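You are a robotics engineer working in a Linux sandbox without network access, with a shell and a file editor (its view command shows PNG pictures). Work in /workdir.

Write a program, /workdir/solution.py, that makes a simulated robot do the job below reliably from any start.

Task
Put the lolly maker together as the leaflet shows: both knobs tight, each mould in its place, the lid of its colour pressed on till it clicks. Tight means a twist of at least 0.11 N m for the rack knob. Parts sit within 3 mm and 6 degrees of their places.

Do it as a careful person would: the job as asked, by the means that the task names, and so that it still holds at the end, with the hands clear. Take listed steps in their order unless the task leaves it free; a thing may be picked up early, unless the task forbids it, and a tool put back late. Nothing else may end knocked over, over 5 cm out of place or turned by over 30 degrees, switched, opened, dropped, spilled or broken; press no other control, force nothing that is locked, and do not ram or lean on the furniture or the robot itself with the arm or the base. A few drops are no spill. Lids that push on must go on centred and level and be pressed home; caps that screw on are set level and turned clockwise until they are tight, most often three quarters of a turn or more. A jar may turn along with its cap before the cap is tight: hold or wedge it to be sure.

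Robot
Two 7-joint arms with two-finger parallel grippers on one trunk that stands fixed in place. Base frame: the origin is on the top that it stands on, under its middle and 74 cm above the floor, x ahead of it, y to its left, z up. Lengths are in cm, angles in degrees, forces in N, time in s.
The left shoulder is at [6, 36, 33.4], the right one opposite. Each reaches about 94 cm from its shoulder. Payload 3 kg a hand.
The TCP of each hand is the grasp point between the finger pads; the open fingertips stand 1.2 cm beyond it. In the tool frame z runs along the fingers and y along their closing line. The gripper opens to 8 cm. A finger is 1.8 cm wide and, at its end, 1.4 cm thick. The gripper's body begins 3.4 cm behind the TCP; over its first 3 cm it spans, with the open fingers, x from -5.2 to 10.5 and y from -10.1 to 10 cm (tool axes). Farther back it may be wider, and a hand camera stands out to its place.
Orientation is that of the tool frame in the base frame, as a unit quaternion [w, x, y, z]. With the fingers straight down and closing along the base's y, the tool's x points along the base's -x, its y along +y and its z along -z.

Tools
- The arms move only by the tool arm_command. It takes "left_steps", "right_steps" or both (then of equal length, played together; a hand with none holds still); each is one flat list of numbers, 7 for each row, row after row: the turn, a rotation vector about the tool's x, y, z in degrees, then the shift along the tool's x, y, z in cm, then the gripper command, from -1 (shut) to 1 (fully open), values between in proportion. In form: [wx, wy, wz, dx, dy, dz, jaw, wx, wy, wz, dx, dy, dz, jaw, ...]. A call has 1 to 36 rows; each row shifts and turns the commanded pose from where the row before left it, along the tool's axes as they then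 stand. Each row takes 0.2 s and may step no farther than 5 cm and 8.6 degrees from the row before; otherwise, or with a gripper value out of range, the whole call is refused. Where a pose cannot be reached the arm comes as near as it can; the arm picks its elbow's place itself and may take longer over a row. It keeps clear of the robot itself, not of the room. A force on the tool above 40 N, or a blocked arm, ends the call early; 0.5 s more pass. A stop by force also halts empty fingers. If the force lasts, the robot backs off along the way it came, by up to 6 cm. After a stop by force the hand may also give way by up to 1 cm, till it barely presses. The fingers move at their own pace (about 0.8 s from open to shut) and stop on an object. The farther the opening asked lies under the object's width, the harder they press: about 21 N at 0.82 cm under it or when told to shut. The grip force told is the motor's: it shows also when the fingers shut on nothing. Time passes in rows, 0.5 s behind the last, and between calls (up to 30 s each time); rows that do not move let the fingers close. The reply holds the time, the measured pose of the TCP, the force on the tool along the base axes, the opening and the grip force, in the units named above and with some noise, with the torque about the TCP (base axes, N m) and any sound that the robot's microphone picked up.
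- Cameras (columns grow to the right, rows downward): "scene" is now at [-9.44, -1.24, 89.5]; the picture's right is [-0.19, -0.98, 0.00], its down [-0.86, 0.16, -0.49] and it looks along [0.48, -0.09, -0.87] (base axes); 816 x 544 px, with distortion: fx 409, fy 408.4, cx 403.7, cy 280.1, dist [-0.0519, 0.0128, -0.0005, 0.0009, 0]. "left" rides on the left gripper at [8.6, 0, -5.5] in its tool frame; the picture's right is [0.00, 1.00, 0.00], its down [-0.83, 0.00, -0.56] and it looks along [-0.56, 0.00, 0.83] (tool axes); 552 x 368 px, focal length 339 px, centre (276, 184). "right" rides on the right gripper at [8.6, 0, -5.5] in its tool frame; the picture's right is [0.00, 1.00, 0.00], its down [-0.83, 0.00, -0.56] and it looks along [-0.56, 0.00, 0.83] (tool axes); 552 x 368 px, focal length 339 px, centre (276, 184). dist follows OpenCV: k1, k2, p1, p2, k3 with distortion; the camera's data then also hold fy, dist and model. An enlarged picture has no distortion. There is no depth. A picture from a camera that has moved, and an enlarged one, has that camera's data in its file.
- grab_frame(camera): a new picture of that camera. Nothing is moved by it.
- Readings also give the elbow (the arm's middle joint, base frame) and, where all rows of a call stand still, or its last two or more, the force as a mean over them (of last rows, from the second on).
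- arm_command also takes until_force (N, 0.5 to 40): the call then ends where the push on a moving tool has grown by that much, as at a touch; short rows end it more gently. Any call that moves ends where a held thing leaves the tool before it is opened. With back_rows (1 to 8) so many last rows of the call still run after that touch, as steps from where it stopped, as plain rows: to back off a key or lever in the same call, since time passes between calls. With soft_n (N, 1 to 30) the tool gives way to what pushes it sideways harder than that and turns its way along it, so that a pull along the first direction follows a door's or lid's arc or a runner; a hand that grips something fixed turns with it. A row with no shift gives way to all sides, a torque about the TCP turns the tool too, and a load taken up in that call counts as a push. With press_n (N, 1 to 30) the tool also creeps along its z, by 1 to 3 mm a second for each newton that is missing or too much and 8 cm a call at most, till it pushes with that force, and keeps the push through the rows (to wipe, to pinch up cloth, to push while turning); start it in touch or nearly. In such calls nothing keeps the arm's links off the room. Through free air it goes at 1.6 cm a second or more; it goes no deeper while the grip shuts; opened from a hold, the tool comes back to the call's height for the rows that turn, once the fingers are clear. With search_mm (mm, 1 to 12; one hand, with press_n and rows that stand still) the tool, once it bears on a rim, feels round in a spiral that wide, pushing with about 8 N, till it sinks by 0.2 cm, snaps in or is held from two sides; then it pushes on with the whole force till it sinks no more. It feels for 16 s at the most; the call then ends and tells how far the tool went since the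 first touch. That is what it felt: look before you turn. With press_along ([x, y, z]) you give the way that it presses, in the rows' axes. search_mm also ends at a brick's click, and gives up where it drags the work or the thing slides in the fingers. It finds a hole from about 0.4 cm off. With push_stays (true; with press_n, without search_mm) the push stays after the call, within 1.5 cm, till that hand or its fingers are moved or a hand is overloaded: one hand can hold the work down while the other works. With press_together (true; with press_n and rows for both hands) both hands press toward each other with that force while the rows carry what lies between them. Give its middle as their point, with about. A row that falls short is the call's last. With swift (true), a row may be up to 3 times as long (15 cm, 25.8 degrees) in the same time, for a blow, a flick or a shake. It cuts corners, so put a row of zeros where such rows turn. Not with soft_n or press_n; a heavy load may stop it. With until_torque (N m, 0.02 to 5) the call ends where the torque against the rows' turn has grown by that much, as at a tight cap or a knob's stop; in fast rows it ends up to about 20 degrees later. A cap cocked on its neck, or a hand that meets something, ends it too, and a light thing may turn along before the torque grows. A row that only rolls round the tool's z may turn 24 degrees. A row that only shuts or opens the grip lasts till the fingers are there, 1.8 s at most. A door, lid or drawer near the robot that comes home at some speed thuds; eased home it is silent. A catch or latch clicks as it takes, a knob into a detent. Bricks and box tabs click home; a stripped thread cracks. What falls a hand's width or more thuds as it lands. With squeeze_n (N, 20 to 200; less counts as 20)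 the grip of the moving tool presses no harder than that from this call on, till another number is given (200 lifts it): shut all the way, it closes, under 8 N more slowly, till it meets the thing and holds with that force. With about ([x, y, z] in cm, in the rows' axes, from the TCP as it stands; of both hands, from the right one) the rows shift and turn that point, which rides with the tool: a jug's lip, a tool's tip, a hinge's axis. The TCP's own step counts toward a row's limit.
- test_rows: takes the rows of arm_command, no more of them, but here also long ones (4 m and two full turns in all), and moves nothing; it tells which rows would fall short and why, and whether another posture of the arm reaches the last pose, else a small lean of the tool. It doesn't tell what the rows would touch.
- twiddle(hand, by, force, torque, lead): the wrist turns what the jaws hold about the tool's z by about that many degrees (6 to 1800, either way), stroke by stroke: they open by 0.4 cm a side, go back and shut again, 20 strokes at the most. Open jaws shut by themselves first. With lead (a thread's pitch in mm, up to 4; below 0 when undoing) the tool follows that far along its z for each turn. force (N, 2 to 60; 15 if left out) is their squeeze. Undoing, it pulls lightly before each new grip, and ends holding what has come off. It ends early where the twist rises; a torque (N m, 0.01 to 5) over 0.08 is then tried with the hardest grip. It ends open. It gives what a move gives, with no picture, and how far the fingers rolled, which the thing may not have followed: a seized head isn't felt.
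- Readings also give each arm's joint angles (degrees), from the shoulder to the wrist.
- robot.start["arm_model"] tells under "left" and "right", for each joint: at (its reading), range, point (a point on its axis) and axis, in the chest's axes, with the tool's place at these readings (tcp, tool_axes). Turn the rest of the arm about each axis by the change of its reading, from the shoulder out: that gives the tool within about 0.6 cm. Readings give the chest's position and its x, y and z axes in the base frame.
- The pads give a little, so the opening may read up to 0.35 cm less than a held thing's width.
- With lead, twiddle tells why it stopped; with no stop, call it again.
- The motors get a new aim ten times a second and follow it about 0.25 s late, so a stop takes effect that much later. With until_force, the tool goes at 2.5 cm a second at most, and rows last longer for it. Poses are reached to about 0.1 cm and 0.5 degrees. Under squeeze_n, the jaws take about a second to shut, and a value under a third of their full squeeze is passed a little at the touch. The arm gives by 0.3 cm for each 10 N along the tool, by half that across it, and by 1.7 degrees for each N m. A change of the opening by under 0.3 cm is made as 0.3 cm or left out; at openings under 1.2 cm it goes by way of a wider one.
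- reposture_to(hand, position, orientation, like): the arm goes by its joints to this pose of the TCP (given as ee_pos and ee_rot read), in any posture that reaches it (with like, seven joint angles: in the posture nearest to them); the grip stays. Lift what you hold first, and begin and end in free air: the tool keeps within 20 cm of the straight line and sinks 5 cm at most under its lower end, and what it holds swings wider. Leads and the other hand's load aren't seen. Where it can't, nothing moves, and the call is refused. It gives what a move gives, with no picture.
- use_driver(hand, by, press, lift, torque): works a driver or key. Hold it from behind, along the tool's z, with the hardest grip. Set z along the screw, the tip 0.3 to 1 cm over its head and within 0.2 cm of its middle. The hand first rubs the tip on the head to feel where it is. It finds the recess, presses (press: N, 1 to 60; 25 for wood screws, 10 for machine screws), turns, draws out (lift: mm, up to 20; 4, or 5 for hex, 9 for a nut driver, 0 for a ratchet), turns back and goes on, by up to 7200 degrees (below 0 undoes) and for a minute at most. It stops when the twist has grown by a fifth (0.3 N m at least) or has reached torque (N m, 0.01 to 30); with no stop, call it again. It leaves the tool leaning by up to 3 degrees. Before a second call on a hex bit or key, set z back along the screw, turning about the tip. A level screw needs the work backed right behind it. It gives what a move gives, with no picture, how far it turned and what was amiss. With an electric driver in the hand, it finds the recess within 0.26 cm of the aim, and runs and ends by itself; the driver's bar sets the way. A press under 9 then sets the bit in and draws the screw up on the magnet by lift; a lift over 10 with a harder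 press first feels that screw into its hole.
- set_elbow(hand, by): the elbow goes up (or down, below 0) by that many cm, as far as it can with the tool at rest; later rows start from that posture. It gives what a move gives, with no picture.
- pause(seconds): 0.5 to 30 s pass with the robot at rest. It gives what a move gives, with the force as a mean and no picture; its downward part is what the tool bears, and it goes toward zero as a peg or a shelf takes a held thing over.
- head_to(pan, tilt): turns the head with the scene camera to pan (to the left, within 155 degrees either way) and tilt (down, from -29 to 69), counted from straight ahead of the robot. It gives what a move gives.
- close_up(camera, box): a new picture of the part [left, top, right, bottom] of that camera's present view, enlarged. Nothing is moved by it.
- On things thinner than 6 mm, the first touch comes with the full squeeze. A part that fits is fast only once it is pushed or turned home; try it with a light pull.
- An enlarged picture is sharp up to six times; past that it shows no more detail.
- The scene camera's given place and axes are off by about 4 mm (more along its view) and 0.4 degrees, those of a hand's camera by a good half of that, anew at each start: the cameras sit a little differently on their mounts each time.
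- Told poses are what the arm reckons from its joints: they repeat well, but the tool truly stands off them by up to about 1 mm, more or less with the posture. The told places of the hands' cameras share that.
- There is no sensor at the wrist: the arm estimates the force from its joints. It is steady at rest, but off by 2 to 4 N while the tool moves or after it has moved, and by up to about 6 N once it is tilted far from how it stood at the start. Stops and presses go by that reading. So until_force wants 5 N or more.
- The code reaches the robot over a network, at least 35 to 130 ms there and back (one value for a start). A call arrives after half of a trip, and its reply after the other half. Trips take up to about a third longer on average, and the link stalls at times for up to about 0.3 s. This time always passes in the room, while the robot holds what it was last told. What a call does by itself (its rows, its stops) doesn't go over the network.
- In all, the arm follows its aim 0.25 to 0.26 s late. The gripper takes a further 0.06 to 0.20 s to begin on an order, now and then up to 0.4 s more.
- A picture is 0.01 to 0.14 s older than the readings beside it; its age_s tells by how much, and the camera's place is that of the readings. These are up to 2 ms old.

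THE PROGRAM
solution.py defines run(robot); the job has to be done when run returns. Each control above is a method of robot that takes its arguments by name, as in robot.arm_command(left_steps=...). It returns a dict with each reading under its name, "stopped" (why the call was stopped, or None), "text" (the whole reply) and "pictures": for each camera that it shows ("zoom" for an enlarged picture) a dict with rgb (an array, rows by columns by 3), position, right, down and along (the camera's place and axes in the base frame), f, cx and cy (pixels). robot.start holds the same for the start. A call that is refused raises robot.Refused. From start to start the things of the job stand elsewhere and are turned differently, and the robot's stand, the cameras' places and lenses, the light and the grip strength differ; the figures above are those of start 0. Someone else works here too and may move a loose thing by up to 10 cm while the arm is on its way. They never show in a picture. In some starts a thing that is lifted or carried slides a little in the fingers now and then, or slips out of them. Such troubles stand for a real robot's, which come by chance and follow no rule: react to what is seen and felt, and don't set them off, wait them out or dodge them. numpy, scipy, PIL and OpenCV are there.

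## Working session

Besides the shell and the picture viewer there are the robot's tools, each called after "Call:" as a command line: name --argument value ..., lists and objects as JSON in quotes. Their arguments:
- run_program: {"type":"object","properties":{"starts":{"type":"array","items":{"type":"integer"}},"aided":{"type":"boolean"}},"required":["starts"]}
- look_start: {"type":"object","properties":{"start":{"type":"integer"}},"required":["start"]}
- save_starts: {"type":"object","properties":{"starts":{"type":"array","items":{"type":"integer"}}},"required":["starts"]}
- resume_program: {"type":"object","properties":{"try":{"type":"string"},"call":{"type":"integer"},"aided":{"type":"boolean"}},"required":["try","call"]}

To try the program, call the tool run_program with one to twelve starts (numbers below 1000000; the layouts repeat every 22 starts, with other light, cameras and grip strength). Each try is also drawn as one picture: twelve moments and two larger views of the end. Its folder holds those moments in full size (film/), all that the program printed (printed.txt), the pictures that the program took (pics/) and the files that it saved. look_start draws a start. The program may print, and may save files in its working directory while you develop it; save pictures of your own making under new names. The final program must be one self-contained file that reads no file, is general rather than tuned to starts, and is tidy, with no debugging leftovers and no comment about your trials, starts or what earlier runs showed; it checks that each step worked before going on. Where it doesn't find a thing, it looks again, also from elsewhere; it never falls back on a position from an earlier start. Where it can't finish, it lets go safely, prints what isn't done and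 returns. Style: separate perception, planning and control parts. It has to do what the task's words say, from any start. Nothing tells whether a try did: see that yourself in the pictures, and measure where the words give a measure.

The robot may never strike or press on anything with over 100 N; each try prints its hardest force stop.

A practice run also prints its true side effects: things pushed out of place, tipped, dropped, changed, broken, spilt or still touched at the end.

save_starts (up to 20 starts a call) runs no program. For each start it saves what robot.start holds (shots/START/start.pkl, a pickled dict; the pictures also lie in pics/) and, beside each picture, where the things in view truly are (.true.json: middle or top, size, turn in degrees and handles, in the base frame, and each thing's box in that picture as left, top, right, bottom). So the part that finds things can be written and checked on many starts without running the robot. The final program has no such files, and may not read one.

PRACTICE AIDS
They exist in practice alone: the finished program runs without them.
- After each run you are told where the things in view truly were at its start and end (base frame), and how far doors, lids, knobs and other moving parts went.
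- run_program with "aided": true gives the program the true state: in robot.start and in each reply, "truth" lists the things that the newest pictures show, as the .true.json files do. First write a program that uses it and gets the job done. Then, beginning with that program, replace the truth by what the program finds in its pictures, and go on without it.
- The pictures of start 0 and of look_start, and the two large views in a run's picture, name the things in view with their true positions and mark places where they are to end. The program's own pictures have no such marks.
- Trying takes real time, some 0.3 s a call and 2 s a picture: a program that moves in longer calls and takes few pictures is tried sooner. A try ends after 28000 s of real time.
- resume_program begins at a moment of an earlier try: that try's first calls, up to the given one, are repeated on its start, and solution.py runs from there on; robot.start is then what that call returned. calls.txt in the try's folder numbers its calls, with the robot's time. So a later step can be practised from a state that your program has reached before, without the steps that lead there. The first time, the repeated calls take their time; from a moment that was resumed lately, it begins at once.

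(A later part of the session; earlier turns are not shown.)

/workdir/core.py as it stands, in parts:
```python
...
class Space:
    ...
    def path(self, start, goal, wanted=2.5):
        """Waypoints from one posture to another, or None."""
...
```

View /workdir/runs/051_start253/film.png

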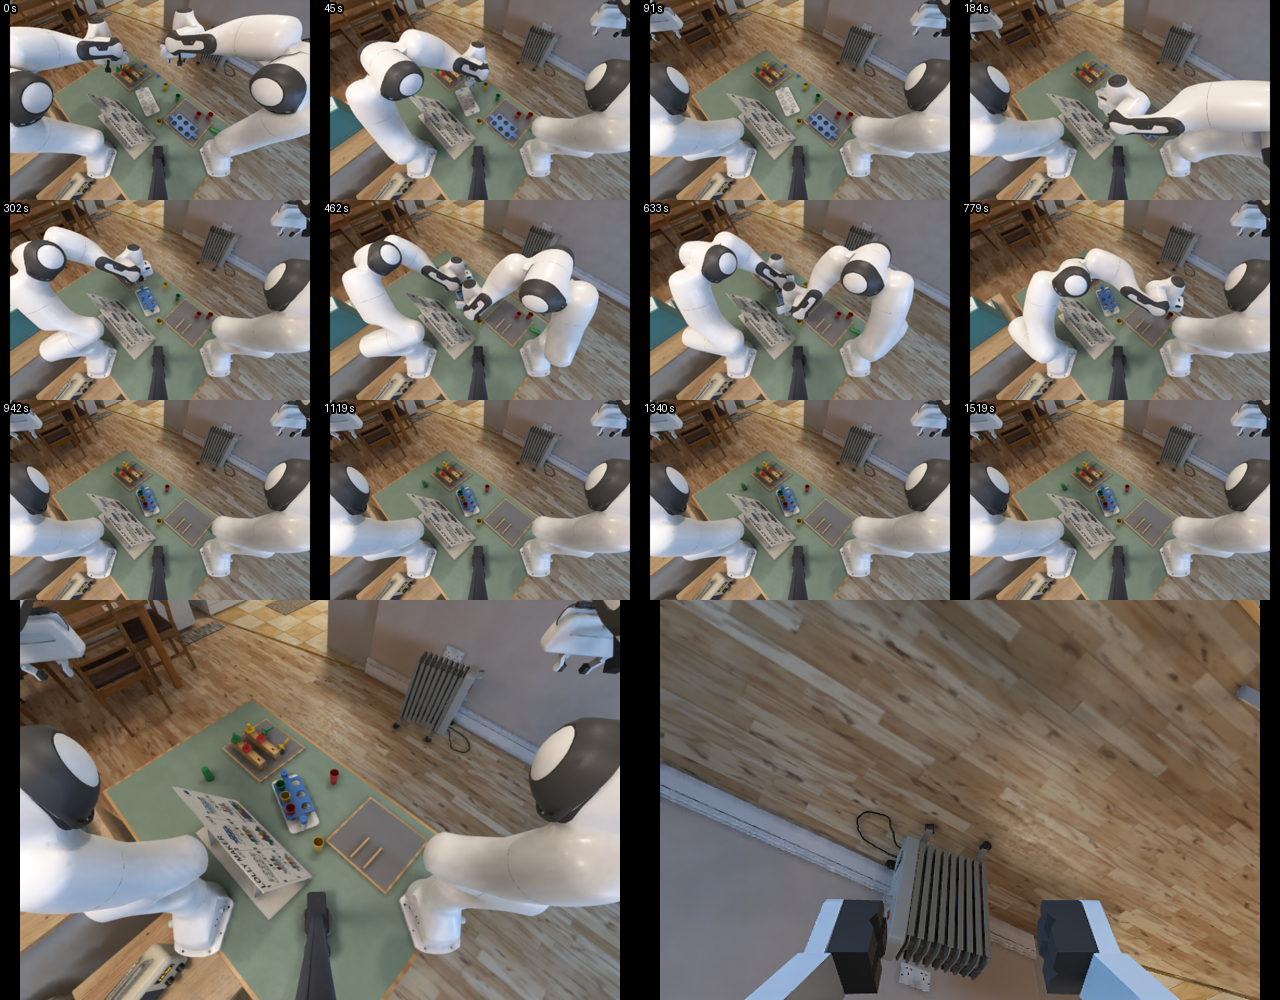

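```bash
cd /workdir && cat src/25_grips.py
```

```text
# ======================================================================
# Planning: grips and ways to them
# ======================================================================

# What a grip is good for: putting the thing in its place, passing it to the other hand, or only moving it.
PLACE, PASS, MOVE = "place", "pass", "move"
DETOUR = {PLACE: 2.0, PASS: 6.0, MOVE: 14.0}
AWKWARD = 26.0    # a pick that costs more than this is made only if nothing better can be had
NEAR_FOOT = 20.0    # nearer than this to an arm's foot, the robot's own body is easily in the way


@dataclass(eq=False)
class Grip:
    """A way to hold a thing."""
    use: str
    tool: Pose      # in the thing's frame
    width: float
    gap: float      # the opening on the way there
    cost: float
    lean: float = 0.0
    skew: Pose = HOME    # how far the hand comes askew; the pads square the thing up as they close

    @property
    def holds(self):
        """The thing's pose in the closed hand."""
        return self.skew @ self.tool.inverse()


def grips_across(use, site, width, leans, spares, backs=(0.0,), cost=0.0, per_degree=0.0):
    """Grips that close across a thing's axis, at the height site(lean), from all round."""
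    return [Grip(use, Pose((0, 0, site(lean)), pointing_down(roll, lean)) @ Pose((0, 0, -back)), width, width + spare,
                 cost + abs(lean) / 14 * (use == PLACE) + (abs(lean) - leans[0]) * per_degree
                 + spares[0] - spare + 2.5 * back, lean)
            for lean in sorted({*leans, *(-lean for lean in leans)})
            for roll in range(0, 360, 15) for spare in spares for back in backs]


def tips_at(height):
    """The site at which the lowest corner of a leaning finger comes down to the height."""
    return lambda lean: height + FINGERTIP * np.cos(np.radians(lean)) + 0.9 * abs(np.sin(np.radians(lean)))


def grips_along(radius, z, width, gaps, nods=(0,), twists=(0,), cost=1.0):
    """Grips that close along a thing's axis, for a thing that lies in a narrow place."""
    grips = []
    for roll, side, gap, nod, twist in itertools.product(range(0, 360, 15), (-90, 90), gaps, nods, twists):
        square = Pose(direction(roll) * radius + z * Z, turn(Z, roll) @ turn(Y, -90) @ turn(Z, side))
        skew = Pose(R=turn(X, nod) @ turn(Z, twist))
        extra = (abs(nod) + abs(twist)) / 20 + gaps[0] - gap
        grips.append(Grip(MOVE, square @ skew, width, gap, cost + extra, skew=skew))
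    return grips


def grips_askew(grips):
    """The same grips, turned round the upright of a thing that lies on its side, for where nothing else has room."""
    askew = []
    for grip, angle in itertools.product(grips, (-44, -32, -20, 20, 32, 44)):
        skew = Pose(R=turn(unit(grip.tool.axis * (1, 1, 0)) @ grip.tool.R, angle))
        askew.append(replace(grip, tool=grip.tool @ skew, skew=skew, gap=grip.gap + abs(angle) / 15,
                             cost=grip.cost + abs(angle) / 10))
    return askew


SIDEWAYS = (85, 100, 115, 130, 145, 160, 180)
GRIPS = {
    "rack": [Grip(PLACE, Pose((x, y, z), pointing_down(yaw, lean)), 2.68, 4.2,
                  abs(lean) / 7 + (yaw * y < 0) + 12 * (z - 0.9), lean)
             for x in (-2.8, 2.8) for y in (-2.9, 2.9) for yaw in (-90, 90) for lean in (0, -10, 10, -20, 20)
             for z in (0.9, 1.4, 1.6)],
    "knob": [*grips_across(PLACE, tips_at(0.25), KNOB_WIDTH, (0, 8, 16, 26, 36, 48), (2.2, 1.2), (0.0, 0.3)),
             # To turn a fallen knob up, the hand leans one way to take it and the other way to set it down.
             *grips_across(MOVE, lambda lean: 0.9, KNOB_WIDTH, (45, 60, 75, 90), (2.2, 1.2), (0.3, 0.6, 0.9),
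                           per_degree=0.15),
             *grips_across(MOVE, lambda lean: KNOB_HEIGHT - tips_at(0.25)(180 - lean), KNOB_WIDTH, (135, 150, 180),
                           (2.2, 1.2), (0.0, 0.3), per_degree=0.15)],
    "mould": [*grips_across(PLACE, tips_at(4.5), 3.35, (0, 10, 20, 32), (2.0, 1.1)),
              *grips_across(PLACE, lambda lean: 5.6, 3.35, (45, 58), (2.0, 1.1), (0.0, 0.3), 4.0),
              *grips_across(PASS, lambda lean: 1.7, 2.8, SIDEWAYS, (2.2, 1.2), (0.1, 0.45)),
              *grips_across(MOVE, lambda lean: 4.0, 3.1, (45, 58, 72, 85), (2.2, 1.2), (0.0, 0.4)),
              *grips_askew(grips_across(MOVE, lambda lean: 1.8, 3.1, (115, 130), (1.2,), (0.3, 0.6))),
              *grips_askew(grips_across(MOVE, lambda lean: 1.8, 3.1, (135,), (1.2,), (1.0,), 6.0)),
              *grips_askew(grips_across(MOVE, lambda lean: 4.4, 3.5, (45, 60), (1.2,), (0.6,))),
              *grips_along(1.45, MOULD_HEIGHT / 2, MOULD_HEIGHT, (8.0,))],
    "lid": [*grips_across(PLACE, tips_at(0.95), HANDLE_WIDTH, (0, 10, 20, 32), (2.2, 1.2)),
            *grips_across(PASS, lambda lean: -3.2, 0.5, SIDEWAYS, (2.4, 1.4)),
            *grips_across(PASS, lambda lean: -4.2, 0.5, SIDEWAYS, (2.4, 1.4), (0.0, 0.5), 1.0),
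            *grips_across(PASS, lambda lean: -2.3, 0.5, SIDEWAYS[:4], (2.4, 1.4), (0.0, 0.6), 1.0),
            *grips_across(PASS, lambda lean: -0.15, 4.2, SIDEWAYS[:3], (1.6, 1.0), cost=4.0),
            *grips_across(MOVE, lambda lean: 2.4, HANDLE_WIDTH, (45, 60, 75, 90, 105), (2.0, 1.0), (0.0, 0.5)),
            *grips_along(2.2, -0.1, 1.0, (3.0, 2.4), (0, -12, 12, -24, 24), (0, -20, 20)),
            *grips_along(2.65, -0.05, 0.7, (2.8,), (0, -12, 12, -20, 20), (0, -20, 20), 3.0)],
}
FINGER_POINTS = np.vstack([box.surface(0.7) for box in finger_boxes(1e-3)])
BODY_POINTS = np.vstack([box.surface(1.3) for box in HAND_BODY])
HAND_POINTS = np.vstack([FINGER_POINTS, BODY_POINTS[BODY_POINTS[:, 2] > -9]])
HAND_SIDES = np.outer(np.sign(HAND_POINTS[:, 1]) * (np.arange(len(HAND_POINTS)) < len(FINGER_POINTS)), Y)


def squeeze_cost(tools, gaps, way, solids, floors):
    """What it costs that the open hand passes near things on its way to each pose; infinite if it would touch."""
    points = np.array([tool(HAND_POINTS + gap / 2 * HAND_SIDES) for tool, gap in zip(tools, gaps)])
    room = np.where(points[..., 2].min(1) > 0.08, 1.0, 0.0)
    for back in (0, 0.7, 1.5, 2.5, 4, 6):
        alive = np.flatnonzero(room > 0.15)
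        if len(alive):
            passing = points[alive] + back * way
            room[alive] = (np.minimum(room[alive], distance_to(solids, passing, 1.0).min(1))
                           * (distance_to(floors, passing, 0.5).min(1) > 0.08))
    return np.where(room > 0.15, 1.2 / np.maximum(room, 0.1) - 1.2, np.inf)


def tool_for(held, target):
    """The tool pose that puts a held thing at the target, or a little over it if the fingers would meet the rack."""
    tool = target @ held.pose.inverse()
    lack = RACK_TOP + 0.2 - tool(FINGER_POINTS)[:, 2].min()
    return tool if held.kind == "rack" else tool.shifted(np.clip(lack, 0, 0.7) * Z)


@dataclass
class Reach:
    """How one hand gets to a pose: it travels to the posture q and goes straight on from there."""
    hand: str
    index: int
    tool: Pose
    gap: float
    way: np.ndarray
    q: np.ndarray
    cost: float
    grip: Grip = None


def cheapest(choices):
    return min((choice for choice in choices if choice), key=lambda choice: choice.cost, default=None)


class Planner:
    """Chooses grips, and poses for putting things down and for passing them from hand to hand."""

    def __init__(self, motion):
        self.motion, self.world, self.arms = motion, motion.world, motion.arms

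    def from_feet(self, points):
        """How far the points lie from the nearer of the two arms' feet."""
        return np.min([norm((points - chain.shoulder)[..., :2]) for chain in self.arms.chains.values()], 0)

    def reach(self, hand, tools, gaps, costs, things, way=Z, load=None, other_q=None, extra=None):
        """The cheapest way for a hand to any of the tool poses, or None.

        The hand comes against the direction way, with the load if there is one. The other arm is
        parked, or stands at other_q; extra(reach) gives any further cost of a way.
        """
        floors = [thing for thing in things if thing.kind == "tray" or (thing.kind == "rack" and thing.fast)]
        solids, floors = solids_of(thing for thing in things if thing not in floors), solids_of(floors)
        solids += self.world.keep_out
        if other_q is not None:
            other = other_hand(hand)
            solids += hand_boxes(self.arms.chains[other].pose(other_q), self.arms.gap(other))
        space = self.motion.space(hand, Motion.PARKED if other_q is None else other_q, load)
        costs = np.array(costs, float)
        for batch in np.array_split(np.arange(len(tools)), len(tools) // 200 + 1) if len(tools) else ():
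            costs[batch] += squeeze_cost([tools[k] for k in batch], np.take(gaps, batch), way, solids, floors)
        order, best = [k for k in np.argsort(costs, kind="stable") if np.isfinite(costs[k])], None
        while order and not (best and best.cost < costs[order[0]] + 2.5):
            batch, order = order[:40], order[40:]
            index, q, effort = space.postures([tools[k] for k in batch], self.arms.joints(hand), travelling=False)
            if not len(q):
                continue
            index, (hover, cramp) = np.take(batch, index), self._hover(space, q, way)
            for cost, k, q in sorted(zip(costs[index] + effort + cramp, index, hover), key=lambda entry: entry[0]):
                if cost >= (best.cost if best else np.inf):
                    break
                reach = Reach(hand, k, tools[k], gaps[k], way, q, cost)
                reach.cost += extra(reach) if extra else 0.0
                best = cheapest([best, np.isfinite(reach.cost) and reach])
        return best

    @staticmethod
    def _hover(space, q, way):
        """Backs each posture away until the arm has room to travel, or as far as it can; and what that costs."""
        hover, cost = q.copy(), np.full(len(q), np.inf)
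        lack, follows = np.full(len(q), 5.0), np.ones(len(q), bool)
        for _ in range(7):
            q, solved = space.chain.shifted(q, np.minimum(lack, 5)[:, None] * way)
            (room, height), margin = space.rooms(q), space.chain.margin(q)
            follows &= solved & (space.rooms(q, travelling=False)[0] > 1.0)
            lack = np.maximum(2.5 - np.minimum(room, height), 0)
            now = np.where(follows & (room > 1.2) & (margin > 2.5), lack + 8 / (margin + 1) + space.shunning(q), np.inf)
            hover[now < cost], cost = q[now < cost], np.minimum(now, cost)
            if (lack * follows).max() < 0.3:
                break
        return hover, cost

    def pick(self, thing, seat=None, shunned=()):
        """The way to the best grip on a loose thing that is to go to the seat, or just elsewhere; or None."""
        frame = thing.pose if thing.kind == "rack" else axis_pose(thing.pose.p, thing.pose.axis)
        grips = [grip for grip in GRIPS[thing.kind] if (frame.R @ grip.tool.axis)[2] < -0.62]
        tools = [frame @ grip.tool for grip in grips]
        costs = [grip.cost + DETOUR[grip.use] + (grip.use != PLACE) * angle_between(tool.axis, -Z) / 15
                 + 4 * abs(tool.R[2, 1]) + 3 * sum(norm(tool.R - old.R).max() < 0.4 for old in shunned)
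                 for grip, tool in zip(grips, tools)]
        things = self.world.others(thing) + [thing] * (thing.kind != "rack")
        placings = {}

        @cache
        def is_out_of_reach(hand, index):
            return self.from_feet(tools[index].p) < NEAR_FOOT and self.arms.would_meet_itself(hand, tools[index])

        def further_cost(reach):
            return np.inf if is_out_of_reach(reach.hand, reach.index) else placing_cost(reach.hand, grips[reach.index])

        def placing_cost(hand, grip):
            if grip.use != PLACE or not grip.lean or seat is None:
                return 0.0
            key = hand, grip if thing.kind == "rack" else grip.lean
            if key not in placings:
                placings[key] = self.place(hand, thing.at(grip.holds), seat, grip.width, without=thing)
            return min(placings[key].cost - DETOUR[PLACE] if placings[key] else np.inf, DETOUR[MOVE])

        def along(way):
            swept = thing.pose(SKIN[thing.kind]) + np.arange(9)[:, None, None] * way
            room = distance_to(solids_of(self.world.others(thing)), swept, 0.3).min(1)
            cost = (8 * (room.min() < room[0] - 0.3)
                    + 2 * (way[2] < 1) * max(9 - self.world.table.room(thing.centre + 12 * way), 3))
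            return cheapest(self.reach(hand, tools, [grip.gap for grip in grips], np.add(costs, cost), things, way,
                                       extra=further_cost) for hand in HANDS)

        best = along(Z)
        if not best or best.cost > AWKWARD:
            best = cheapest([best, *(along(direction(heading, 35)) for heading in range(0, 360, 60))])
        return best and replace(best, grip=grips[best.index])

    def in_the_way(self, thing, limit):
        """The loose things that bar the grip which would serve if the thing lay alone, if it costs under the limit."""
        alone = copy.copy(self.motion)
        alone.world = copy.copy(self.world)
        alone.world.loose = [thing]
        reach = Planner(alone).pick(thing)
        if not reach or reach.cost > limit:
            return []
        swept = [box for back in (0, 3, 6) for box in hand_boxes(reach.tool.shifted(back * reach.way), reach.gap)]
        rooms = {other: distance_to(swept, other.pose(SKIN[other.kind])).min()
                 for other in self.world.loose if other is not thing}
        return [other for other, room in rooms.items() if room < np.clip(min(rooms.values()) + 0.1, 0.2, 5)]

    def place(self, hand, held, seat, width, without=None):
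        """The way to bring a held thing to its seat on the stand, turned as suits the hand; or None."""
        rolls = (0, 180) if held.kind == "rack" else range(0, 360, 10)
        spares = (1.5,) if held.kind == "rack" else (1.4, 0.8)
        choices = [(tool_for(held, self.world.stand.pose @ seat @ flat_pose(0, 0, 0, roll)), width + spare,
                    spares[0] - spare) for roll in rolls for spare in spares]
        return self.reach(hand, *zip(*choices), self.world.others(without), load=held)

    def free_spots(self, radius, solids):
        """The spots on the table or a tray that leave room for this radius; the handiest first, with costs."""
        world = self.world
        spots = world.table.grid(3, 8)
        inside = np.max([np.full(len(spots), -99.0)] + [(TRAY_HALF - np.abs(tray.pose.local(spots)[:, :2])).min(1)
                                                        for tray in world.fixtures if tray.kind == "tray"], 0)
        spots[:, 2] = TRAY_TOP * (inside > 0)
        low, high = (distance_to(solids, spots + z * Z, 20) for z in (0.5, 7))
        from_feet = self.from_feet(spots)
        costs = ((np.maximum(radius + 6 - low, 0) + np.maximum(13 - high, 0)) / 2 + 5 * (inside > 0)
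                 + norm(spots - world.stand.pose.p) / 12 + np.maximum(30 - np.minimum(norm(spots), from_feet), 0) / 3)
        free = [k for k in np.argsort(costs) if low[k] > radius + 1.5 and abs(inside[k]) > radius + 1
                and spots[k, 0] > 12 and from_feet[k] > NEAR_FOOT]
        return spots[free], costs[free]

    @staticmethod
    def stances(held):
        """The tool's turns, with their costs, that put a held thing down upright or else level."""
        axis = held.pose.axis
        if held.kind == "knob":    # it drops onto the nearest of its faces and its side
            rots = [pointing_down(0, pitch) for pitch in range(-50, 51, 5)]
            tilts = [angle_between(rot @ axis, Z) for rot in rots]
            rots = [(rot, abs((tilt + 45) % 90 - 45) / 5 + 10 * round(tilt / 90)) for rot, tilt in zip(rots, tilts)
                    if tilt < 42 or abs((tilt + 45) % 90 - 45) < 22]
        else:
            rots = [(pointing_down(0) @ righting, cost) for righting, cost in (
                (swing(axis, -Z), 7 * (held.kind == "lid")), (np.eye(3), 4),
                (swing(axis, axis * (1, 1, 0)), 1 if held.kind == "mould" else 9))]
        return [(turn(Z, yaw) @ rot, cost) for yaw in range(0, 360, 45) for rot, cost in rots if rot[2, 2] < -0.5]

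    def set_down(self, hand, held, width):
        """The way to put a held thing on a free spot, or None."""
        things, skin = self.world.others(), held.pose(SKIN[held.kind])
        solids = solids_of(thing for thing in things if thing.kind != "tray") + MAST + self.world.keep_out

        def resting(rot):
            lowest = min((skin @ rot[2]).min(), (FINGER_POINTS @ rot[2]).min() - 0.2)
            return Pose(-(rot @ held.centre) * (1, 1, 0) - lowest * Z, rot)

        poses = [(resting(rot), cost) for rot, cost in self.stances(held)]
        spots, costs = self.free_spots(min(norm(skin - held.centre).max(), 6.0), solids)
        for first in range(0, len(spots), 24):
            choices = [(pose.shifted(spots[k]), width + 1.5, costs[k] + cost)
                       for k in range(len(spots))[first:first + 24:2] for pose, cost in poses
                       if distance_to(solids, pose(skin[::5]) + spots[k], 2).min() > 1]
            reach = choices and self.reach(hand, *zip(*choices), things, load=held)
            if reach:
                return reach
        return None

    def take_over(self, giver, giver_q):
        """The way for the other hand to take what the giver holds, or None."""
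        held = self.world.held[giver]
        thing = held.at(self.arms.chains[giver].pose(giver_q) @ held.pose)
        grips = [grip for grip in GRIPS[thing.kind] if grip.use == PLACE and not grip.lean]
        choices = [(thing.pose @ grip.tool, grip.gap, grip.cost) for grip in grips]
        best = self.reach(other_hand(giver), *zip(*choices), self.world.others() + [thing], thing.pose.axis,
                          other_q=giver_q)
        return best and replace(best, grip=grips[best.index])

    def meeting(self, giver):
        """The posture in which the giver offers its thing to the other hand, or None."""
        world, chains, held = self.world, self.arms.chains, self.world.held[giver]
        across = unit(chains[other_hand(giver)].shoulder - chains[giver].shoulder)
        middle = (chains["left"].shoulder + chains["right"].shoulder) / 2 * (1, 1, 0)
        tools, costs = [], []
        for ahead, aside, height, yaw, pitch in itertools.product((38, 46), (-5, 5), (7, 11, 16), range(0, 360, 30),
                                                                  (0, -20, 20, -40, 40, -60, 60, -80, 80)):
            rot = pointing_down(yaw, pitch)
            axis, place = rot @ held.pose.axis, middle + vec(ahead, aside, world.ceiling + height)
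            if axis[2] > -0.1 and axis @ across > 0.6 * norm(axis[:2]):
                tools.append(Pose(place - rot @ held.centre, rot))
                costs.append(height / 5 + (abs(pitch) / 60) ** 2 + (angle_between(axis, Z) / 60) ** 2 - axis @ across
                             + max(12 - world.table.room(place), 0) / 4)
        if not tools:
            return None
        order, offers = np.argsort(costs)[:160], []
        for cost, q in self.motion.choices(giver, [tools[k] for k in order], np.take(costs, order))[:30]:
            found = len(offers) < 5 and self.take_over(giver, q)
            if found:
                offers.append((cost + found.cost, q))
        return min(offers, key=lambda offer: offer[0])[1] if offers else None

    def at_stand(self, hand, at, yaws, gap, **options):
        """The way for an empty hand, fingers down, to a point of the stand."""
        tools = [self.world.stand.pose @ Pose(at, pointing_down(yaw)) for yaw in yaws]
        return self.reach(hand, tools, [gap] * len(tools), [0.0] * len(tools), self.world.others(), **options)

    def to_knob(self, hand, at, holder_q):
        """The way for a hand to a knob, with room for its wrist to roll, while the other arm holds the stand."""
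        chain = self.arms.chains[hand]
        middle = (chain.low[6] + chain.high[6]) / 2
        return self.at_stand(hand, at, range(0, 360, 60), 4.4, other_q=holder_q,
                             extra=lambda reach: (abs(reach.q[6] - middle) / 60) ** 2)

    def to_hold(self, lug, at):
        """The way for one hand to hold the stand by a lug, such that the other can get to the knob; or None."""
        def knob_cost(hold):
            chain = self.arms.chains[hold.hand]
            holding = chain.shifted(hold.q, hold.tool.p - chain.pose(hold.q).p)[0][0]
            reach = self.to_knob(other_hand(hold.hand), at, holding)
            return reach.cost if reach else np.inf

        choices = [(self.world.stand.pose @ Pose(lug, pointing_down(180 * (lug[0] > 0), -lean)), 4.2, lean / 8)
                   for lean in (0, 12, 24)]
        return cheapest(self.reach(hand, *zip(*choices), self.world.others(), extra=knob_cost) for hand in HANDS)
```

```bash
cd /workdir && sed -n '730,900p' runs/051_start253/calls.txt | grep -v "arm_command\|reposture" | tr '\n' ';' | cut -c1-2200; echo; ls runs/051_start253/pics/*.png | sed 's/.*\///' | awk -F_ '$1>=730 && $1<=900' | tr '\n' ' '
```

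```text
736 888.1 s grab_frame;737 888.7 s test_rows;738 890.3 s test_rows;739 890.6 s test_rows;740 890.7 s test_rows;741 891.0 s test_rows;742 891.2 s test_rows;743 892.0 s test_rows;744 892.9 s test_rows;745 893.1 s test_rows;752 907.9 s close_up;759 917.1 s grab_frame;769 934.6 s grab_frame;772 938.9 s grab_frame;775 942.0 s grab_frame;776 942.1 s close_up;780 947.6 s grab_frame;783 950.9 s grab_frame;784 955.5 s test_rows;785 955.8 s test_rows;786 955.9 s test_rows;787 956.1 s test_rows;788 956.4 s test_rows;789 957.2 s test_rows;790 958.2 s test_rows;791 958.4 s test_rows;792 958.7 s test_rows;793 959.0 s test_rows;794 959.1 s test_rows;795 959.3 s test_rows;796 959.6 s test_rows;797 960.4 s test_rows;798 961.3 s test_rows;799 961.5 s test_rows;803 966.7 s close_up;808 976.5 s grab_frame;820 996.8 s grab_frame;823 1001.2 s grab_frame;826 1006.1 s grab_frame;827 1006.3 s close_up;832 1013.2 s grab_frame;835 1016.3 s grab_frame;838 1027.0 s close_up;843 1035.5 s grab_frame;852 1053.4 s grab_frame;855 1057.8 s grab_frame;858 1061.1 s grab_frame;859 1061.2 s close_up;863 1065.8 s grab_frame;866 1069.0 s grab_frame;869 1079.9 s close_up;874 1088.0 s grab_frame;888 1111.0 s grab_frame;891 1115.4 s grab_frame;894 1119.4 s grab_frame;895 1119.6 s close_up;899 1126.9 s grab_frame;

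731_left.png 738_zoom.png 744_right.png 748_right.png 753_right.png 759_right.png 764_zoom.png 772_right.png 777_right.png 781_right.png 789_right.png 805_zoom.png 813_left.png 823_left.png 826_left.png 829_scene.png 830_zoom.png 834_right.png 837_right.png 857_zoom.png 862_right.png 875_right.png 878_right.png 881_scene.png 882_zoom.png 887_right.png 890_right.png 893_zoom.png 898_right.png 
```

```bash
cd /workdir && python - <<'E'
import glob,cv2,numpy as np,os
F=sorted(glob.glob('runs/051_start253/pics/*.png'),key=lambda f:int(os.path.basename(f).split('_')[0]))
F=[f for f in F if int(os.path.basename(f).split('_')[0])>=800 and 'scene' not in f][:30]
ims=[]
for f in F:
    im=cv2.resize(cv2.imread(f),(330,220),interpolation=cv2.INTER_AREA); im=np.clip(im*1.3,0,255).astype(np.uint8)
    cv2.putText(im,os.path.basename(f)[:-4],(4,16),0,0.55,(0,255,255),2); ims.append(im)
cv2.imwrite('a.png',np.vstack([np.hstack(ims[i:i+6]) for i in range(0,30,6)]))
E
```

```text
(no output)
```

View /workdir/a.png

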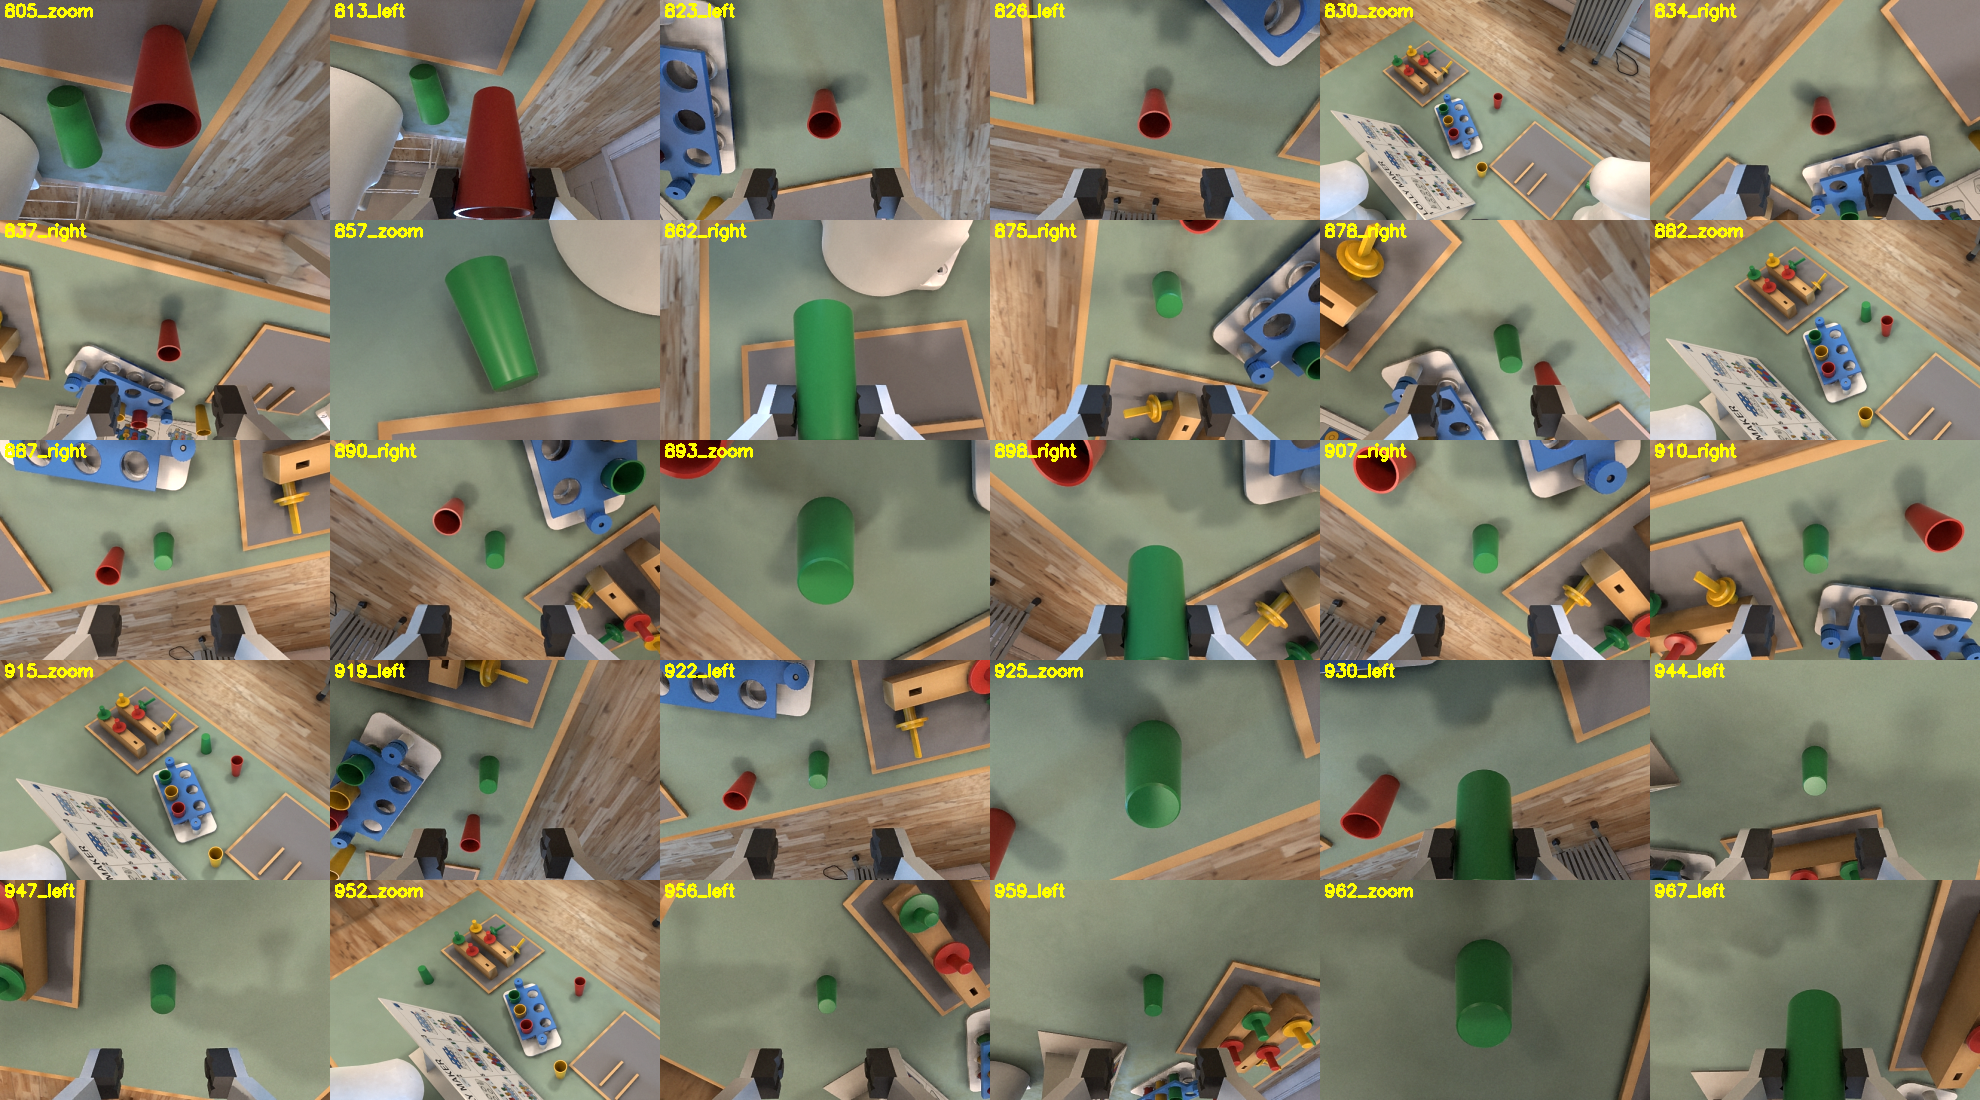

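```bash
cd /workdir; cat mock.py; cat m2.py
```

```text
"""Kinematic stand-in for the robot with a ray-cast picture, to shake out logic errors (dev only)."""
from core import *
import core,pickle,json,os
class Refused(Exception): pass
RGB={'red':(.6,.08,.07),'yellow':(.7,.58,.08),'green':(.1,.45,.18),'blue':(.1,.22,.6),'wood':(.5,.37,.24),'white':(.8,.8,.8),'grey':(.45,.45,.47)}
def hit(s,o,d):
    o=s.pose.local(o); d=d@s.pose.R+1e-12
    if isinstance(s,Box):
        a,b=(-s.half-o)/d,(s.half-o)/d; lo=np.minimum(a,b); t=lo.max(-1); ok=t<np.maximum(a,b).min(-1)
        return np.where(ok&(t>.5),t,np.inf),np.abs(s.pose.R[2][lo.argmax(-1)])
    z0,r0,z1,r1=s.ends; k=(r1-r0)/(z1-z0); ro=r0+k*(o[2]-z0); rd=k*d[...,2]
    A=d[...,0]**2+d[...,1]**2-rd**2; B=o[0]*d[...,0]+o[1]*d[...,1]-ro*rd; C=o[0]**2+o[1]**2-ro**2
    D=B*B-A*C; t=(-B-np.sqrt(np.maximum(D,0)))/A; z=o[2]+t*d[...,2]
    t=np.where((D>0)&(z>z0)&(z<z1)&(t>.5),t,np.inf); sh=np.full(t.shape,.4)
    for zz,r in ((z0,r0),(z1,r1)):
        u=(zz-o[2])/d[...,2]; m=(norm(o[:2]+u[...,None]*d[...,:2])<r)&(u<t)&(u>.5); t=np.where(m,u,t); sh=np.where(m,1.,sh)
    return t,sh
def points_of(t):
    P=[]
    for s in SOLIDS[t.kind]:
        if isinstance(s,Box): P.append(s.surface(.3))
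        else:
            z0,r0,z1,r1=s.ends; P+=[s.pose(circle(np.interp(z,(z0,z1),(r0,r1)),z,24)) for z in np.linspace(z0,z1,int((z1-z0)/.3)+2)]
    P=np.vstack(P)
    if t.kind=='rack': P=P[np.all([norm(P[:,:2]-h)>BORE for h in SEATS],0)&np.all([norm(P[:,:2]-h)>.5 for h in STUDS],0)]
    return P
class Sim:
    Refused=Refused
    def __init__(s,n,things,seed=0,slips=0.):
        s.start=pickle.load(open(f'shots/{n}/start.pkl','rb')); s.things=things; s.t=0.; s.rng=np.random.default_rng(seed); s.slips=slips
        A=Arms(s); s.ch=A.chains; s.q={h:A.joints(h) for h in HANDS}; s.gap={h:8. for h in HANDS}; s.held={}; s.spin={}; s.warned=set(); s.heard=None; s.clicked=set(); s.calls=0
        s.P={t.kind:points_of(t) for t in things if t.kind in('mould','lid','knob','rack')}; s.stand=[t for t in things if t.kind=='stand'][0]; s.tool={h:s.ch[h].pose(s.q[h]) for h in HANDS}
        s.start.update(s.reply())
    def warn(s,*a):
        if a[:3] not in s.warned: s.warned.add(a[:3]); log('SIM',*a)
    def reply(s,stopped=None,**more):
        r={'t':s.t,'stopped':stopped,'text':''}; s.calls+=1
        for h in HANDS:
            p=s.tool[h]; x,y,z,w=Rotation.from_matrix(p.R).as_quat()
            r.update({h+'_ee_pos':p.p.tolist(),h+'_ee_rot':[w,x,y,z],h+'_joint angles':s.q[h].tolist(),h+'_finger_gap':s.gap[h],h+'_contact_force':[0,0,0],h+'_torque':[0,0,0],h+'_grip_force':21.*(h in s.held)})
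        if s.heard: r['heard'],s.heard=s.heard,None
        return {**r,**more}
    def render(s,eye,f,c,size):
        u,v=np.meshgrid(np.arange(size[0])+.5,np.arange(size[1])+.5); d=np.stack([(u-c[0])/f,(v-c[1])/f,0*u+1],-1)@eye.R.T
        T=np.where(d[...,2]<0,-eye.p[2]/np.minimum(d[...,2],-1e-9),1e5); p=(eye.p+T[...,None]*d)@turn(Z,45)
        im=np.where(((p[...,0]<95)&(p[...,0]>-25)&(p[...,1]>-54)&(p[...,1]<40))[...,None],TABLE_TINT*.42,vec(.25,.22,.3))
        hands=[(b.moved(s.tool[h]),None) for h in HANDS for b in finger_boxes(s.gap[h])+HAND_BODY[:2]]
        for so,t in [(so,t) for t in s.things for so in t.solids[:2 if t.kind=='leaflet' else 9]]+hands:
            q=eye.local(so.corners())
            if q[:,2].max()<1: continue
            uv=c+f*q[:,:2]/np.maximum(q[:,2:],.3); lo=np.clip(uv.min(0)-2,0,size).astype(int); hi=np.clip(uv.max(0)+2,0,size).astype(int)
            if (hi<=lo).any(): continue
            w=np.s_[lo[1]:hi[1],lo[0]:hi[0]]; tt,sh=hit(so,eye.p,d[w]); m=tt<T[w]
            if not m.any(): continue
            col=np.tile(vec(*RGB[t.colour]) if t else vec(.1,.1,.1),(m.sum(),1))
            if t:
                L=t.pose.local(eye.p+tt[m][:,None]*d[w][m]); dl=d[w][m]@t.pose.R
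                if t.kind=='tray': col[(np.abs(L[:,:2])<TRAY_HALF-TRAY_RIM).all(1)]=RGB['grey']
                if t.kind=='stand': col[(L[:,1]<-5.79)&(abs(L[:,0])<5)]=RGB['blue']
                if t.kind=='leaflet':
                    F=LEAFLET_FACE.local(L); col[:]=.75
                    for (x,y),k in zip(SEATS,s.plan): col[(norm(F[:,:2]-(13+x*.6,4.5+y*.6))<1)&(abs(F[:,2])<.05)]=RGB[k]
                if t.kind=='knob': col[norm(L[:,:2]+(L[:,2:]<.01)*dl[:,:2]*.1/np.maximum(abs(dl[:,2:]),.1))<.31]*=.3
                thru=np.zeros(len(L),bool)
                if t.kind=='stand': thru=norm(np.maximum(abs(L[:,:2])-(10.7,4),0))>1.81
                if t.kind=='rack':
                    E=L+dl*((np.where(dl[:,2]<0,0,RACK_THICK)-L[:,2])/dl[:,2])[:,None]
                    thru=np.any([(norm(L[:,:2]-h)<BORE)&(norm(E[:,:2]-h)<BORE) for h in SEATS],0)
                m[m]=~thru; col=col[~thru]
            T[w][m]=tt[m]; im[w][m]=col*(.75+.25*sh[m])[:,None]
        im=cv2.GaussianBlur(im,(0,0),.7)+s.rng.normal(0,.004,im.shape)
        return {'rgb':np.clip(im*255,0,255).astype(np.uint8),'position':eye.p,'right':eye.R[:,0],'down':eye.R[:,1],'along':eye.R[:,2],'f':f,'cx':c[0],'cy':c[1]}
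    plan='red yellow green green red yellow'.split()
    def lens(s,n):
        L=s.start['pictures'][n]; return (s.tool[n]@CAMERA_IN_TOOL if n in HANDS else told_pose(L)),L['f'],vec(L['cx'],L['cy']),L['rgb'].shape[1::-1]
    def grab_frame(s,camera): return {'pictures':{camera:s.render(*s.lens(camera))}}
    def close_up(s,camera,box):
        e,f,c,size=s.lens(camera); k=size[0]/(box[2]-box[0]); return {'pictures':{'zoom':s.render(e,f*k,(c-box[:2])*k,size)}}
    def inside(s,t,P):
        d=distance_to(t.solids,P); L=t.pose.local(P)
        if t.kind=='rack': d=np.max([d,*(BORE+.1-norm(L[:,:2]-h) for h in SEATS)],0)
        if t.kind=='mould': d=np.where(L[:,2]>.2,np.maximum(d,1.75-norm(L[:,:2])-.1*(L[:,2]<6)),d)
        if t.kind=='holders': d=np.max([d,*(1.75-norm(L[:,:2]-(x,y)) for x in(-7.5,0,7.5) for y in(0,7.5))],0)
        return d.min()
    def touch(s,h):
        """deepest overlap of the hand or its load with anything"""
        tool=s.tool[h]; own=s.held.get(h,(None,))[0]; out=[(9,None,None)]
        H=tool(np.vstack([b.surface(.7) for b in finger_boxes(s.gap[h])+HAND_BODY])); out.append((H[:,2].min(),'hand','table'))
        fixed=own is not None and s.is_fixed(own); P=own.pose(s.P[own.kind]) if own and not fixed else None
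        if P is not None: out.append((P[:,2].min(),own,'table'))
        for t in s.things:
            if t is own or norm(t.centre-tool.p)>45: continue
            out.append((s.inside(t,H),'hand',t))
            if P is not None:
                d=s.inside(t,P)
                if t.kind=='stand' and own.kind=='knob': d=max(d,0) if s.stud(own) is None else own.pose.p[2]-5.35 if own.pose.tilt<20 else 9
                out.append((d,own,t))
        o=other_hand(h); out.append((distance_to([b.moved(s.tool[o]) for b in finger_boxes(s.gap[o])+HAND_BODY],H).min(),'hand','other hand'))
        return min(out,key=lambda e:e[0])
    def stud(s,t):
        L=s.stand.pose.local(t.centre); return next((k for k in STUDS if norm(L[:2]-k)<.25),None)
    def is_fixed(s,t): return t in s.spin or t in s.clicked or (t.kind=='rack' and any(k.kind=='knob' for k in s.spin))
    def place(s,h,q,pose=None):
        before=s.tool[h]; s.q[h]=q; s.tool[h]=pose or s.ch[h].pose(q)
        if h in s.held:
            t,rel=s.held[h]
            if t in s.spin: s.screw(t,rotvec(before.R.T@s.tool[h].R)[2])
            elif not s.is_fixed(t):
                t.pose=s.tool[h]@rel
                if t.centre[2]>9 and s.rng.random()<s.slips: log('SIM slip',t); del s.held[h]; s.gap[h]=0.; s.fall(t); return 'the held thing left the tool'
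    def screw(s,t,by):
        over=s.spin[t]+by-2000; s.spin[t]=min(s.spin[t]+by,2000); t.pose.p[2]=5.35-.55*s.spin[t]/2000
        for h in s.held:
            if s.held[h][0] is t: s.gap[h]=s.octagon(h,t)
    def octagon(s,h,t): return round(2.64*np.cos(np.radians(22.5-abs((s.tool[h].yaw+s.spin[t]+22.5)%45-22.5))),2)
    def fall(s,t):
        L=s.stand.pose.inverse()@t.pose
        if t.kind=='knob' and s.stud(t) and L.p[2]<7 and L.tilt<20: s.spin[t]=0; t.pose=s.stand.pose@Pose((*s.stud(t),5.35)); return
        if t.kind=='knob' and s.stud(t) and L.p[2]<7.5 and L.tilt>160: t.pose=s.stand.pose@Pose((*s.stud(t),RACK_TOP+1.5),turn(X,180)); s.free=t; return
        for k,z,at in [('mould',PLATE_TOP,h) for h in SEATS]+[('lid',7.4,h) for h in SEATS]+[('rack',POST_TOP,(0,0))]:
            if t.kind==k and norm(L.p[:2]-at)<.35 and L.p[2]<z+2.5 and L.tilt<8: t.pose=s.stand.pose@flat_pose(*at,z,np.round(L.yaw/180)*180 if k=='rack' else L.yaw); return
        P=t.pose(s.P[t.kind]); others=[o for o in s.things if o is not t]
        if min(P[:,2].min(),*(s.inside(o,P) for o in others))<.5 and (t.pose.tilt<10 or t.kind=='lid'): return
        if t.kind=='knob' and P[:,2].min()<1.6:
            ax=direction(heading_of(t.pose.axis),0 if t.pose.tilt<55 else 90 if t.pose.tilt<122 else 180); log('SIM knob settles',t.pose.tilt,P[:,2].min(),ax)
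            t.pose=axis_pose(t.centre-.75*ax,ax); t.pose.p[2]-=t.pose(s.P[t.kind])[:,2].min()
            if min(s.inside(o,t.pose(s.P[t.kind])) for o in others)<-.02: t.pose.p[2]+=.8
            return
        log('SIM falls',t,t.centre)
        for k in range(300):
            ax=direction(s.rng.uniform(0,360),{'mould':86,'lid':115}.get(t.kind,0)); t.pose=axis_pose(t.centre+s.rng.normal(0,.5,3),ax); t.pose.p[2]-=t.pose(s.P[t.kind])[:,2].min()
            for z in (0,.8):
                t.pose.p[2]+=z
                if min(s.inside(o,t.pose(s.P[t.kind])) for o in others)>-.02 and norm(s.stand.pose.local(t.centre)/(1.6,1,9))>11: return
    def jaw(s,h,j):
        g=(j+1)*4; tool=s.tool[h]
        if h in s.held:
            if g>s.gap[h]+.2:
                t=s.held.pop(h)[0]; s.gap[h]=g
                if not s.is_fixed(t) and not any(t is e[0] for e in s.held.values()): s.fall(t)
            return
        for t in s.things:
            if t.kind in s.P and g<s.gap[h]:
                L=tool.local(t.pose(s.P[t.kind])); L=L[(abs(L[:,0])<.9)&(L[:,2]>-.6)&(L[:,2]<1.2)&(abs(L[:,1])<s.gap[h]/2)]
                if len(L) and np.ptp(L[:,1])>g:
                    off=(L[:,1].max()+L[:,1].min())/2
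                    if abs(off)>.3: s.warn('off-centre grip',t,s.calls,off)
                    if not s.is_fixed(t): t.pose=t.pose.shifted(-off*tool.R[:,1])
                    s.gap[h]=s.octagon(h,t) if t in s.spin else 2.44 if t.kind=='knob' else np.ptp(L[:,1]); s.held[h]=(t,tool.inverse()@t.pose); return
        s.gap[h]=g
    def rows(s,h,steps,swift=False):
        R=np.reshape(steps,(-1,7))
        if len(R)>36 or (norm(R[:,3:6])>5).any() or ((norm(R[:,:3])>8.6)&((norm(R[:,:2])>1e-6)|(abs(R[:,2])>24)|(norm(R[:,3:6])>0.3))).any() or (abs(R[:,6])>1).any(): raise Refused('bad rows')
        return R
    def arm_command(s,left_steps=None,right_steps=None,until_force=None,until_torque=None,press_n=None,**o):
        for h,steps in (('left',left_steps),('right',right_steps)):
            if steps is None: continue
            own=s.held.get(h,(None,))[0]
            if press_n and press_n>15 and own and own.kind=='lid' and own.pose.p[2]<7.7 and own not in s.clicked: s.clicked.add(own); s.heard='snap'
            for r in s.rows(h,steps):
                s.t+=.2; n=int(norm(r[3:6])/(.1 if until_force else 1.))+1; p0=s.tool[h]; d0=s.touch(h)[0] if np.any(r[:6]) else 0
                for k in range(1,n+1) if np.any(r[:6]) else ():
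                    g=p0@Pose(r[3:6]*k/n,turn(r[:3],k/n)); q,ok=s.ch[h].solve(g.p[None],g.R[None],s.q[h][None],14,.03)
                    if not ok[0]: s.warn('falls short',h,s.calls); return s.reply('the arm fell short')
                    why=s.place(h,q[0],g)
                    if why: return s.reply(why)
                    d,a,b=s.touch(h); own=s.held.get(h,(None,))[0]
                    if until_torque and s.spin.get(own,0)>=2000: return s.reply('the twist at the wrist rose to the torque asked for')
                    if until_force and d<-.02 and d<d0-.01:
                        if own and own.kind=='lid' and getattr(b,'kind',0)=='mould' and norm(b.pose.local(own.pose.p)[:2])<.3: s.clicked.add(own); s.heard='snap'
                        log('   SIMTOUCH',d,a,b); return s.reply('the force on the tool rose')
                    if d<-.15: s.warn('collision',a,b,d,s.tool[h].p)
                s.jaw(h,r[6])
        s.t+=.5
        return s.reply()
    def test_rows(s,**k):
        h=next(iter(k))[:-6]; g=s.tool[h]; o=other_hand(h)
        for r in np.reshape(k[h+'_steps'],(-1,7)): g=g@Pose(r[3:6],turn(r[:3],1))
        ch=s.ch[h]; sd=ch.seeds(g.p[None],g.R[None],s.q[h])[0]; q,ok=ch.solve(np.repeat(g.p[None],len(sd),0),np.repeat(g.R[None],len(sd),0),sd)
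        room=Space(ch,[],0,s.ch[o],Motion.PARKED,None,[],0).rooms(q[ok],False)[0].max() if ok.any() else -9
        return {'text':' '*27+('no clear posture' if room<(2.7 if norm((g.p-ch.shoulder)[:2])<25 else .9) else 'fine')}
    def pause(s,seconds): s.t+=seconds; return s.reply()
    def reposture_to(s,hand,position,orientation,like):
        q0=s.q[hand]; n=int(np.abs(like-q0).max()/4)+1; s.t+=1+n*.12
        for q in np.linspace(q0,like,n+1)[1:]:
            why=s.place(hand,q)
            if why: return s.reply(why)
            d,a,b=s.touch(hand)
            if d<-.1: s.warn('collision in transit',a,b,d,s.tool[hand].p)
        return s.reply()
    def twiddle(s,hand,by,force=15,torque=None,lead=0):
        s.jaw(hand,-1); t=s.held.get(hand,(None,))[0]; s.t+=by/15; why=None
        if t in s.spin:
            s.screw(t,by); why='the twist at the wrist rose to the torque asked for' if s.spin[t]>=2000 else None
        s.jaw(hand,(s.gap[hand]+.8)/4-1); return s.reply(why,**{'fingers rolled':by})
def layout(n):
    if os.path.exists(f'lay/{n}.pkl'): return [Thing(k,c,Pose(p,R)) for k,c,p,R in pickle.load(open(f'lay/{n}.pkl','rb'))]
# mock: rack is let go on purpose and lands as told
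import sys,os,core,mock,time,traceback
from core import *
_s=core.leaflet_steps; core.leaflet_steps=lambda p:_s(p)[:1]
for spec in sys.argv[1:]:
    n,dx,dy,z,yaw,head,tilt=map(float,spec.split(',')); n=int(n)
    S=mock.Sim(n%22,mock.layout(n%22),n,0); d=f'/workdir/mk/{n}'; os.system(f'rm -rf {d}; mkdir -p {d}'); os.chdir(d); core._N[0]=0; t0=time.time()
    b0=core.Scout.get_bearings
    def gb(self):
        b0(self); r=[t for t in S.things if t.kind=='rack'][0]; r.pose=S.stand.pose@Pose((dx,dy,z),turn(direction(head),tilt)@turn(Z,yaw)); print('true',r.centre.round(2),r.pose.tilt, 'lowest',r.pose(SKIN['rack'])[:,2].min().round(2),'stand',distance_to(S.stand.solids,r.pose(SKIN['rack'])).min().round(2))
    core.Scout.get_bearings=gb
    try: core.run(S)
    except Exception: print(traceback.format_exc()[-900:])
    core.Scout.get_bearings=b0
    print(n,'sim',round(S.t),'real',round(time.time()-t0),flush=True); os.system('grep "SIM \\|\\]   rack\\|pick" log.txt | cut -c1-150 | head'); os.chdir('/workdir')
```

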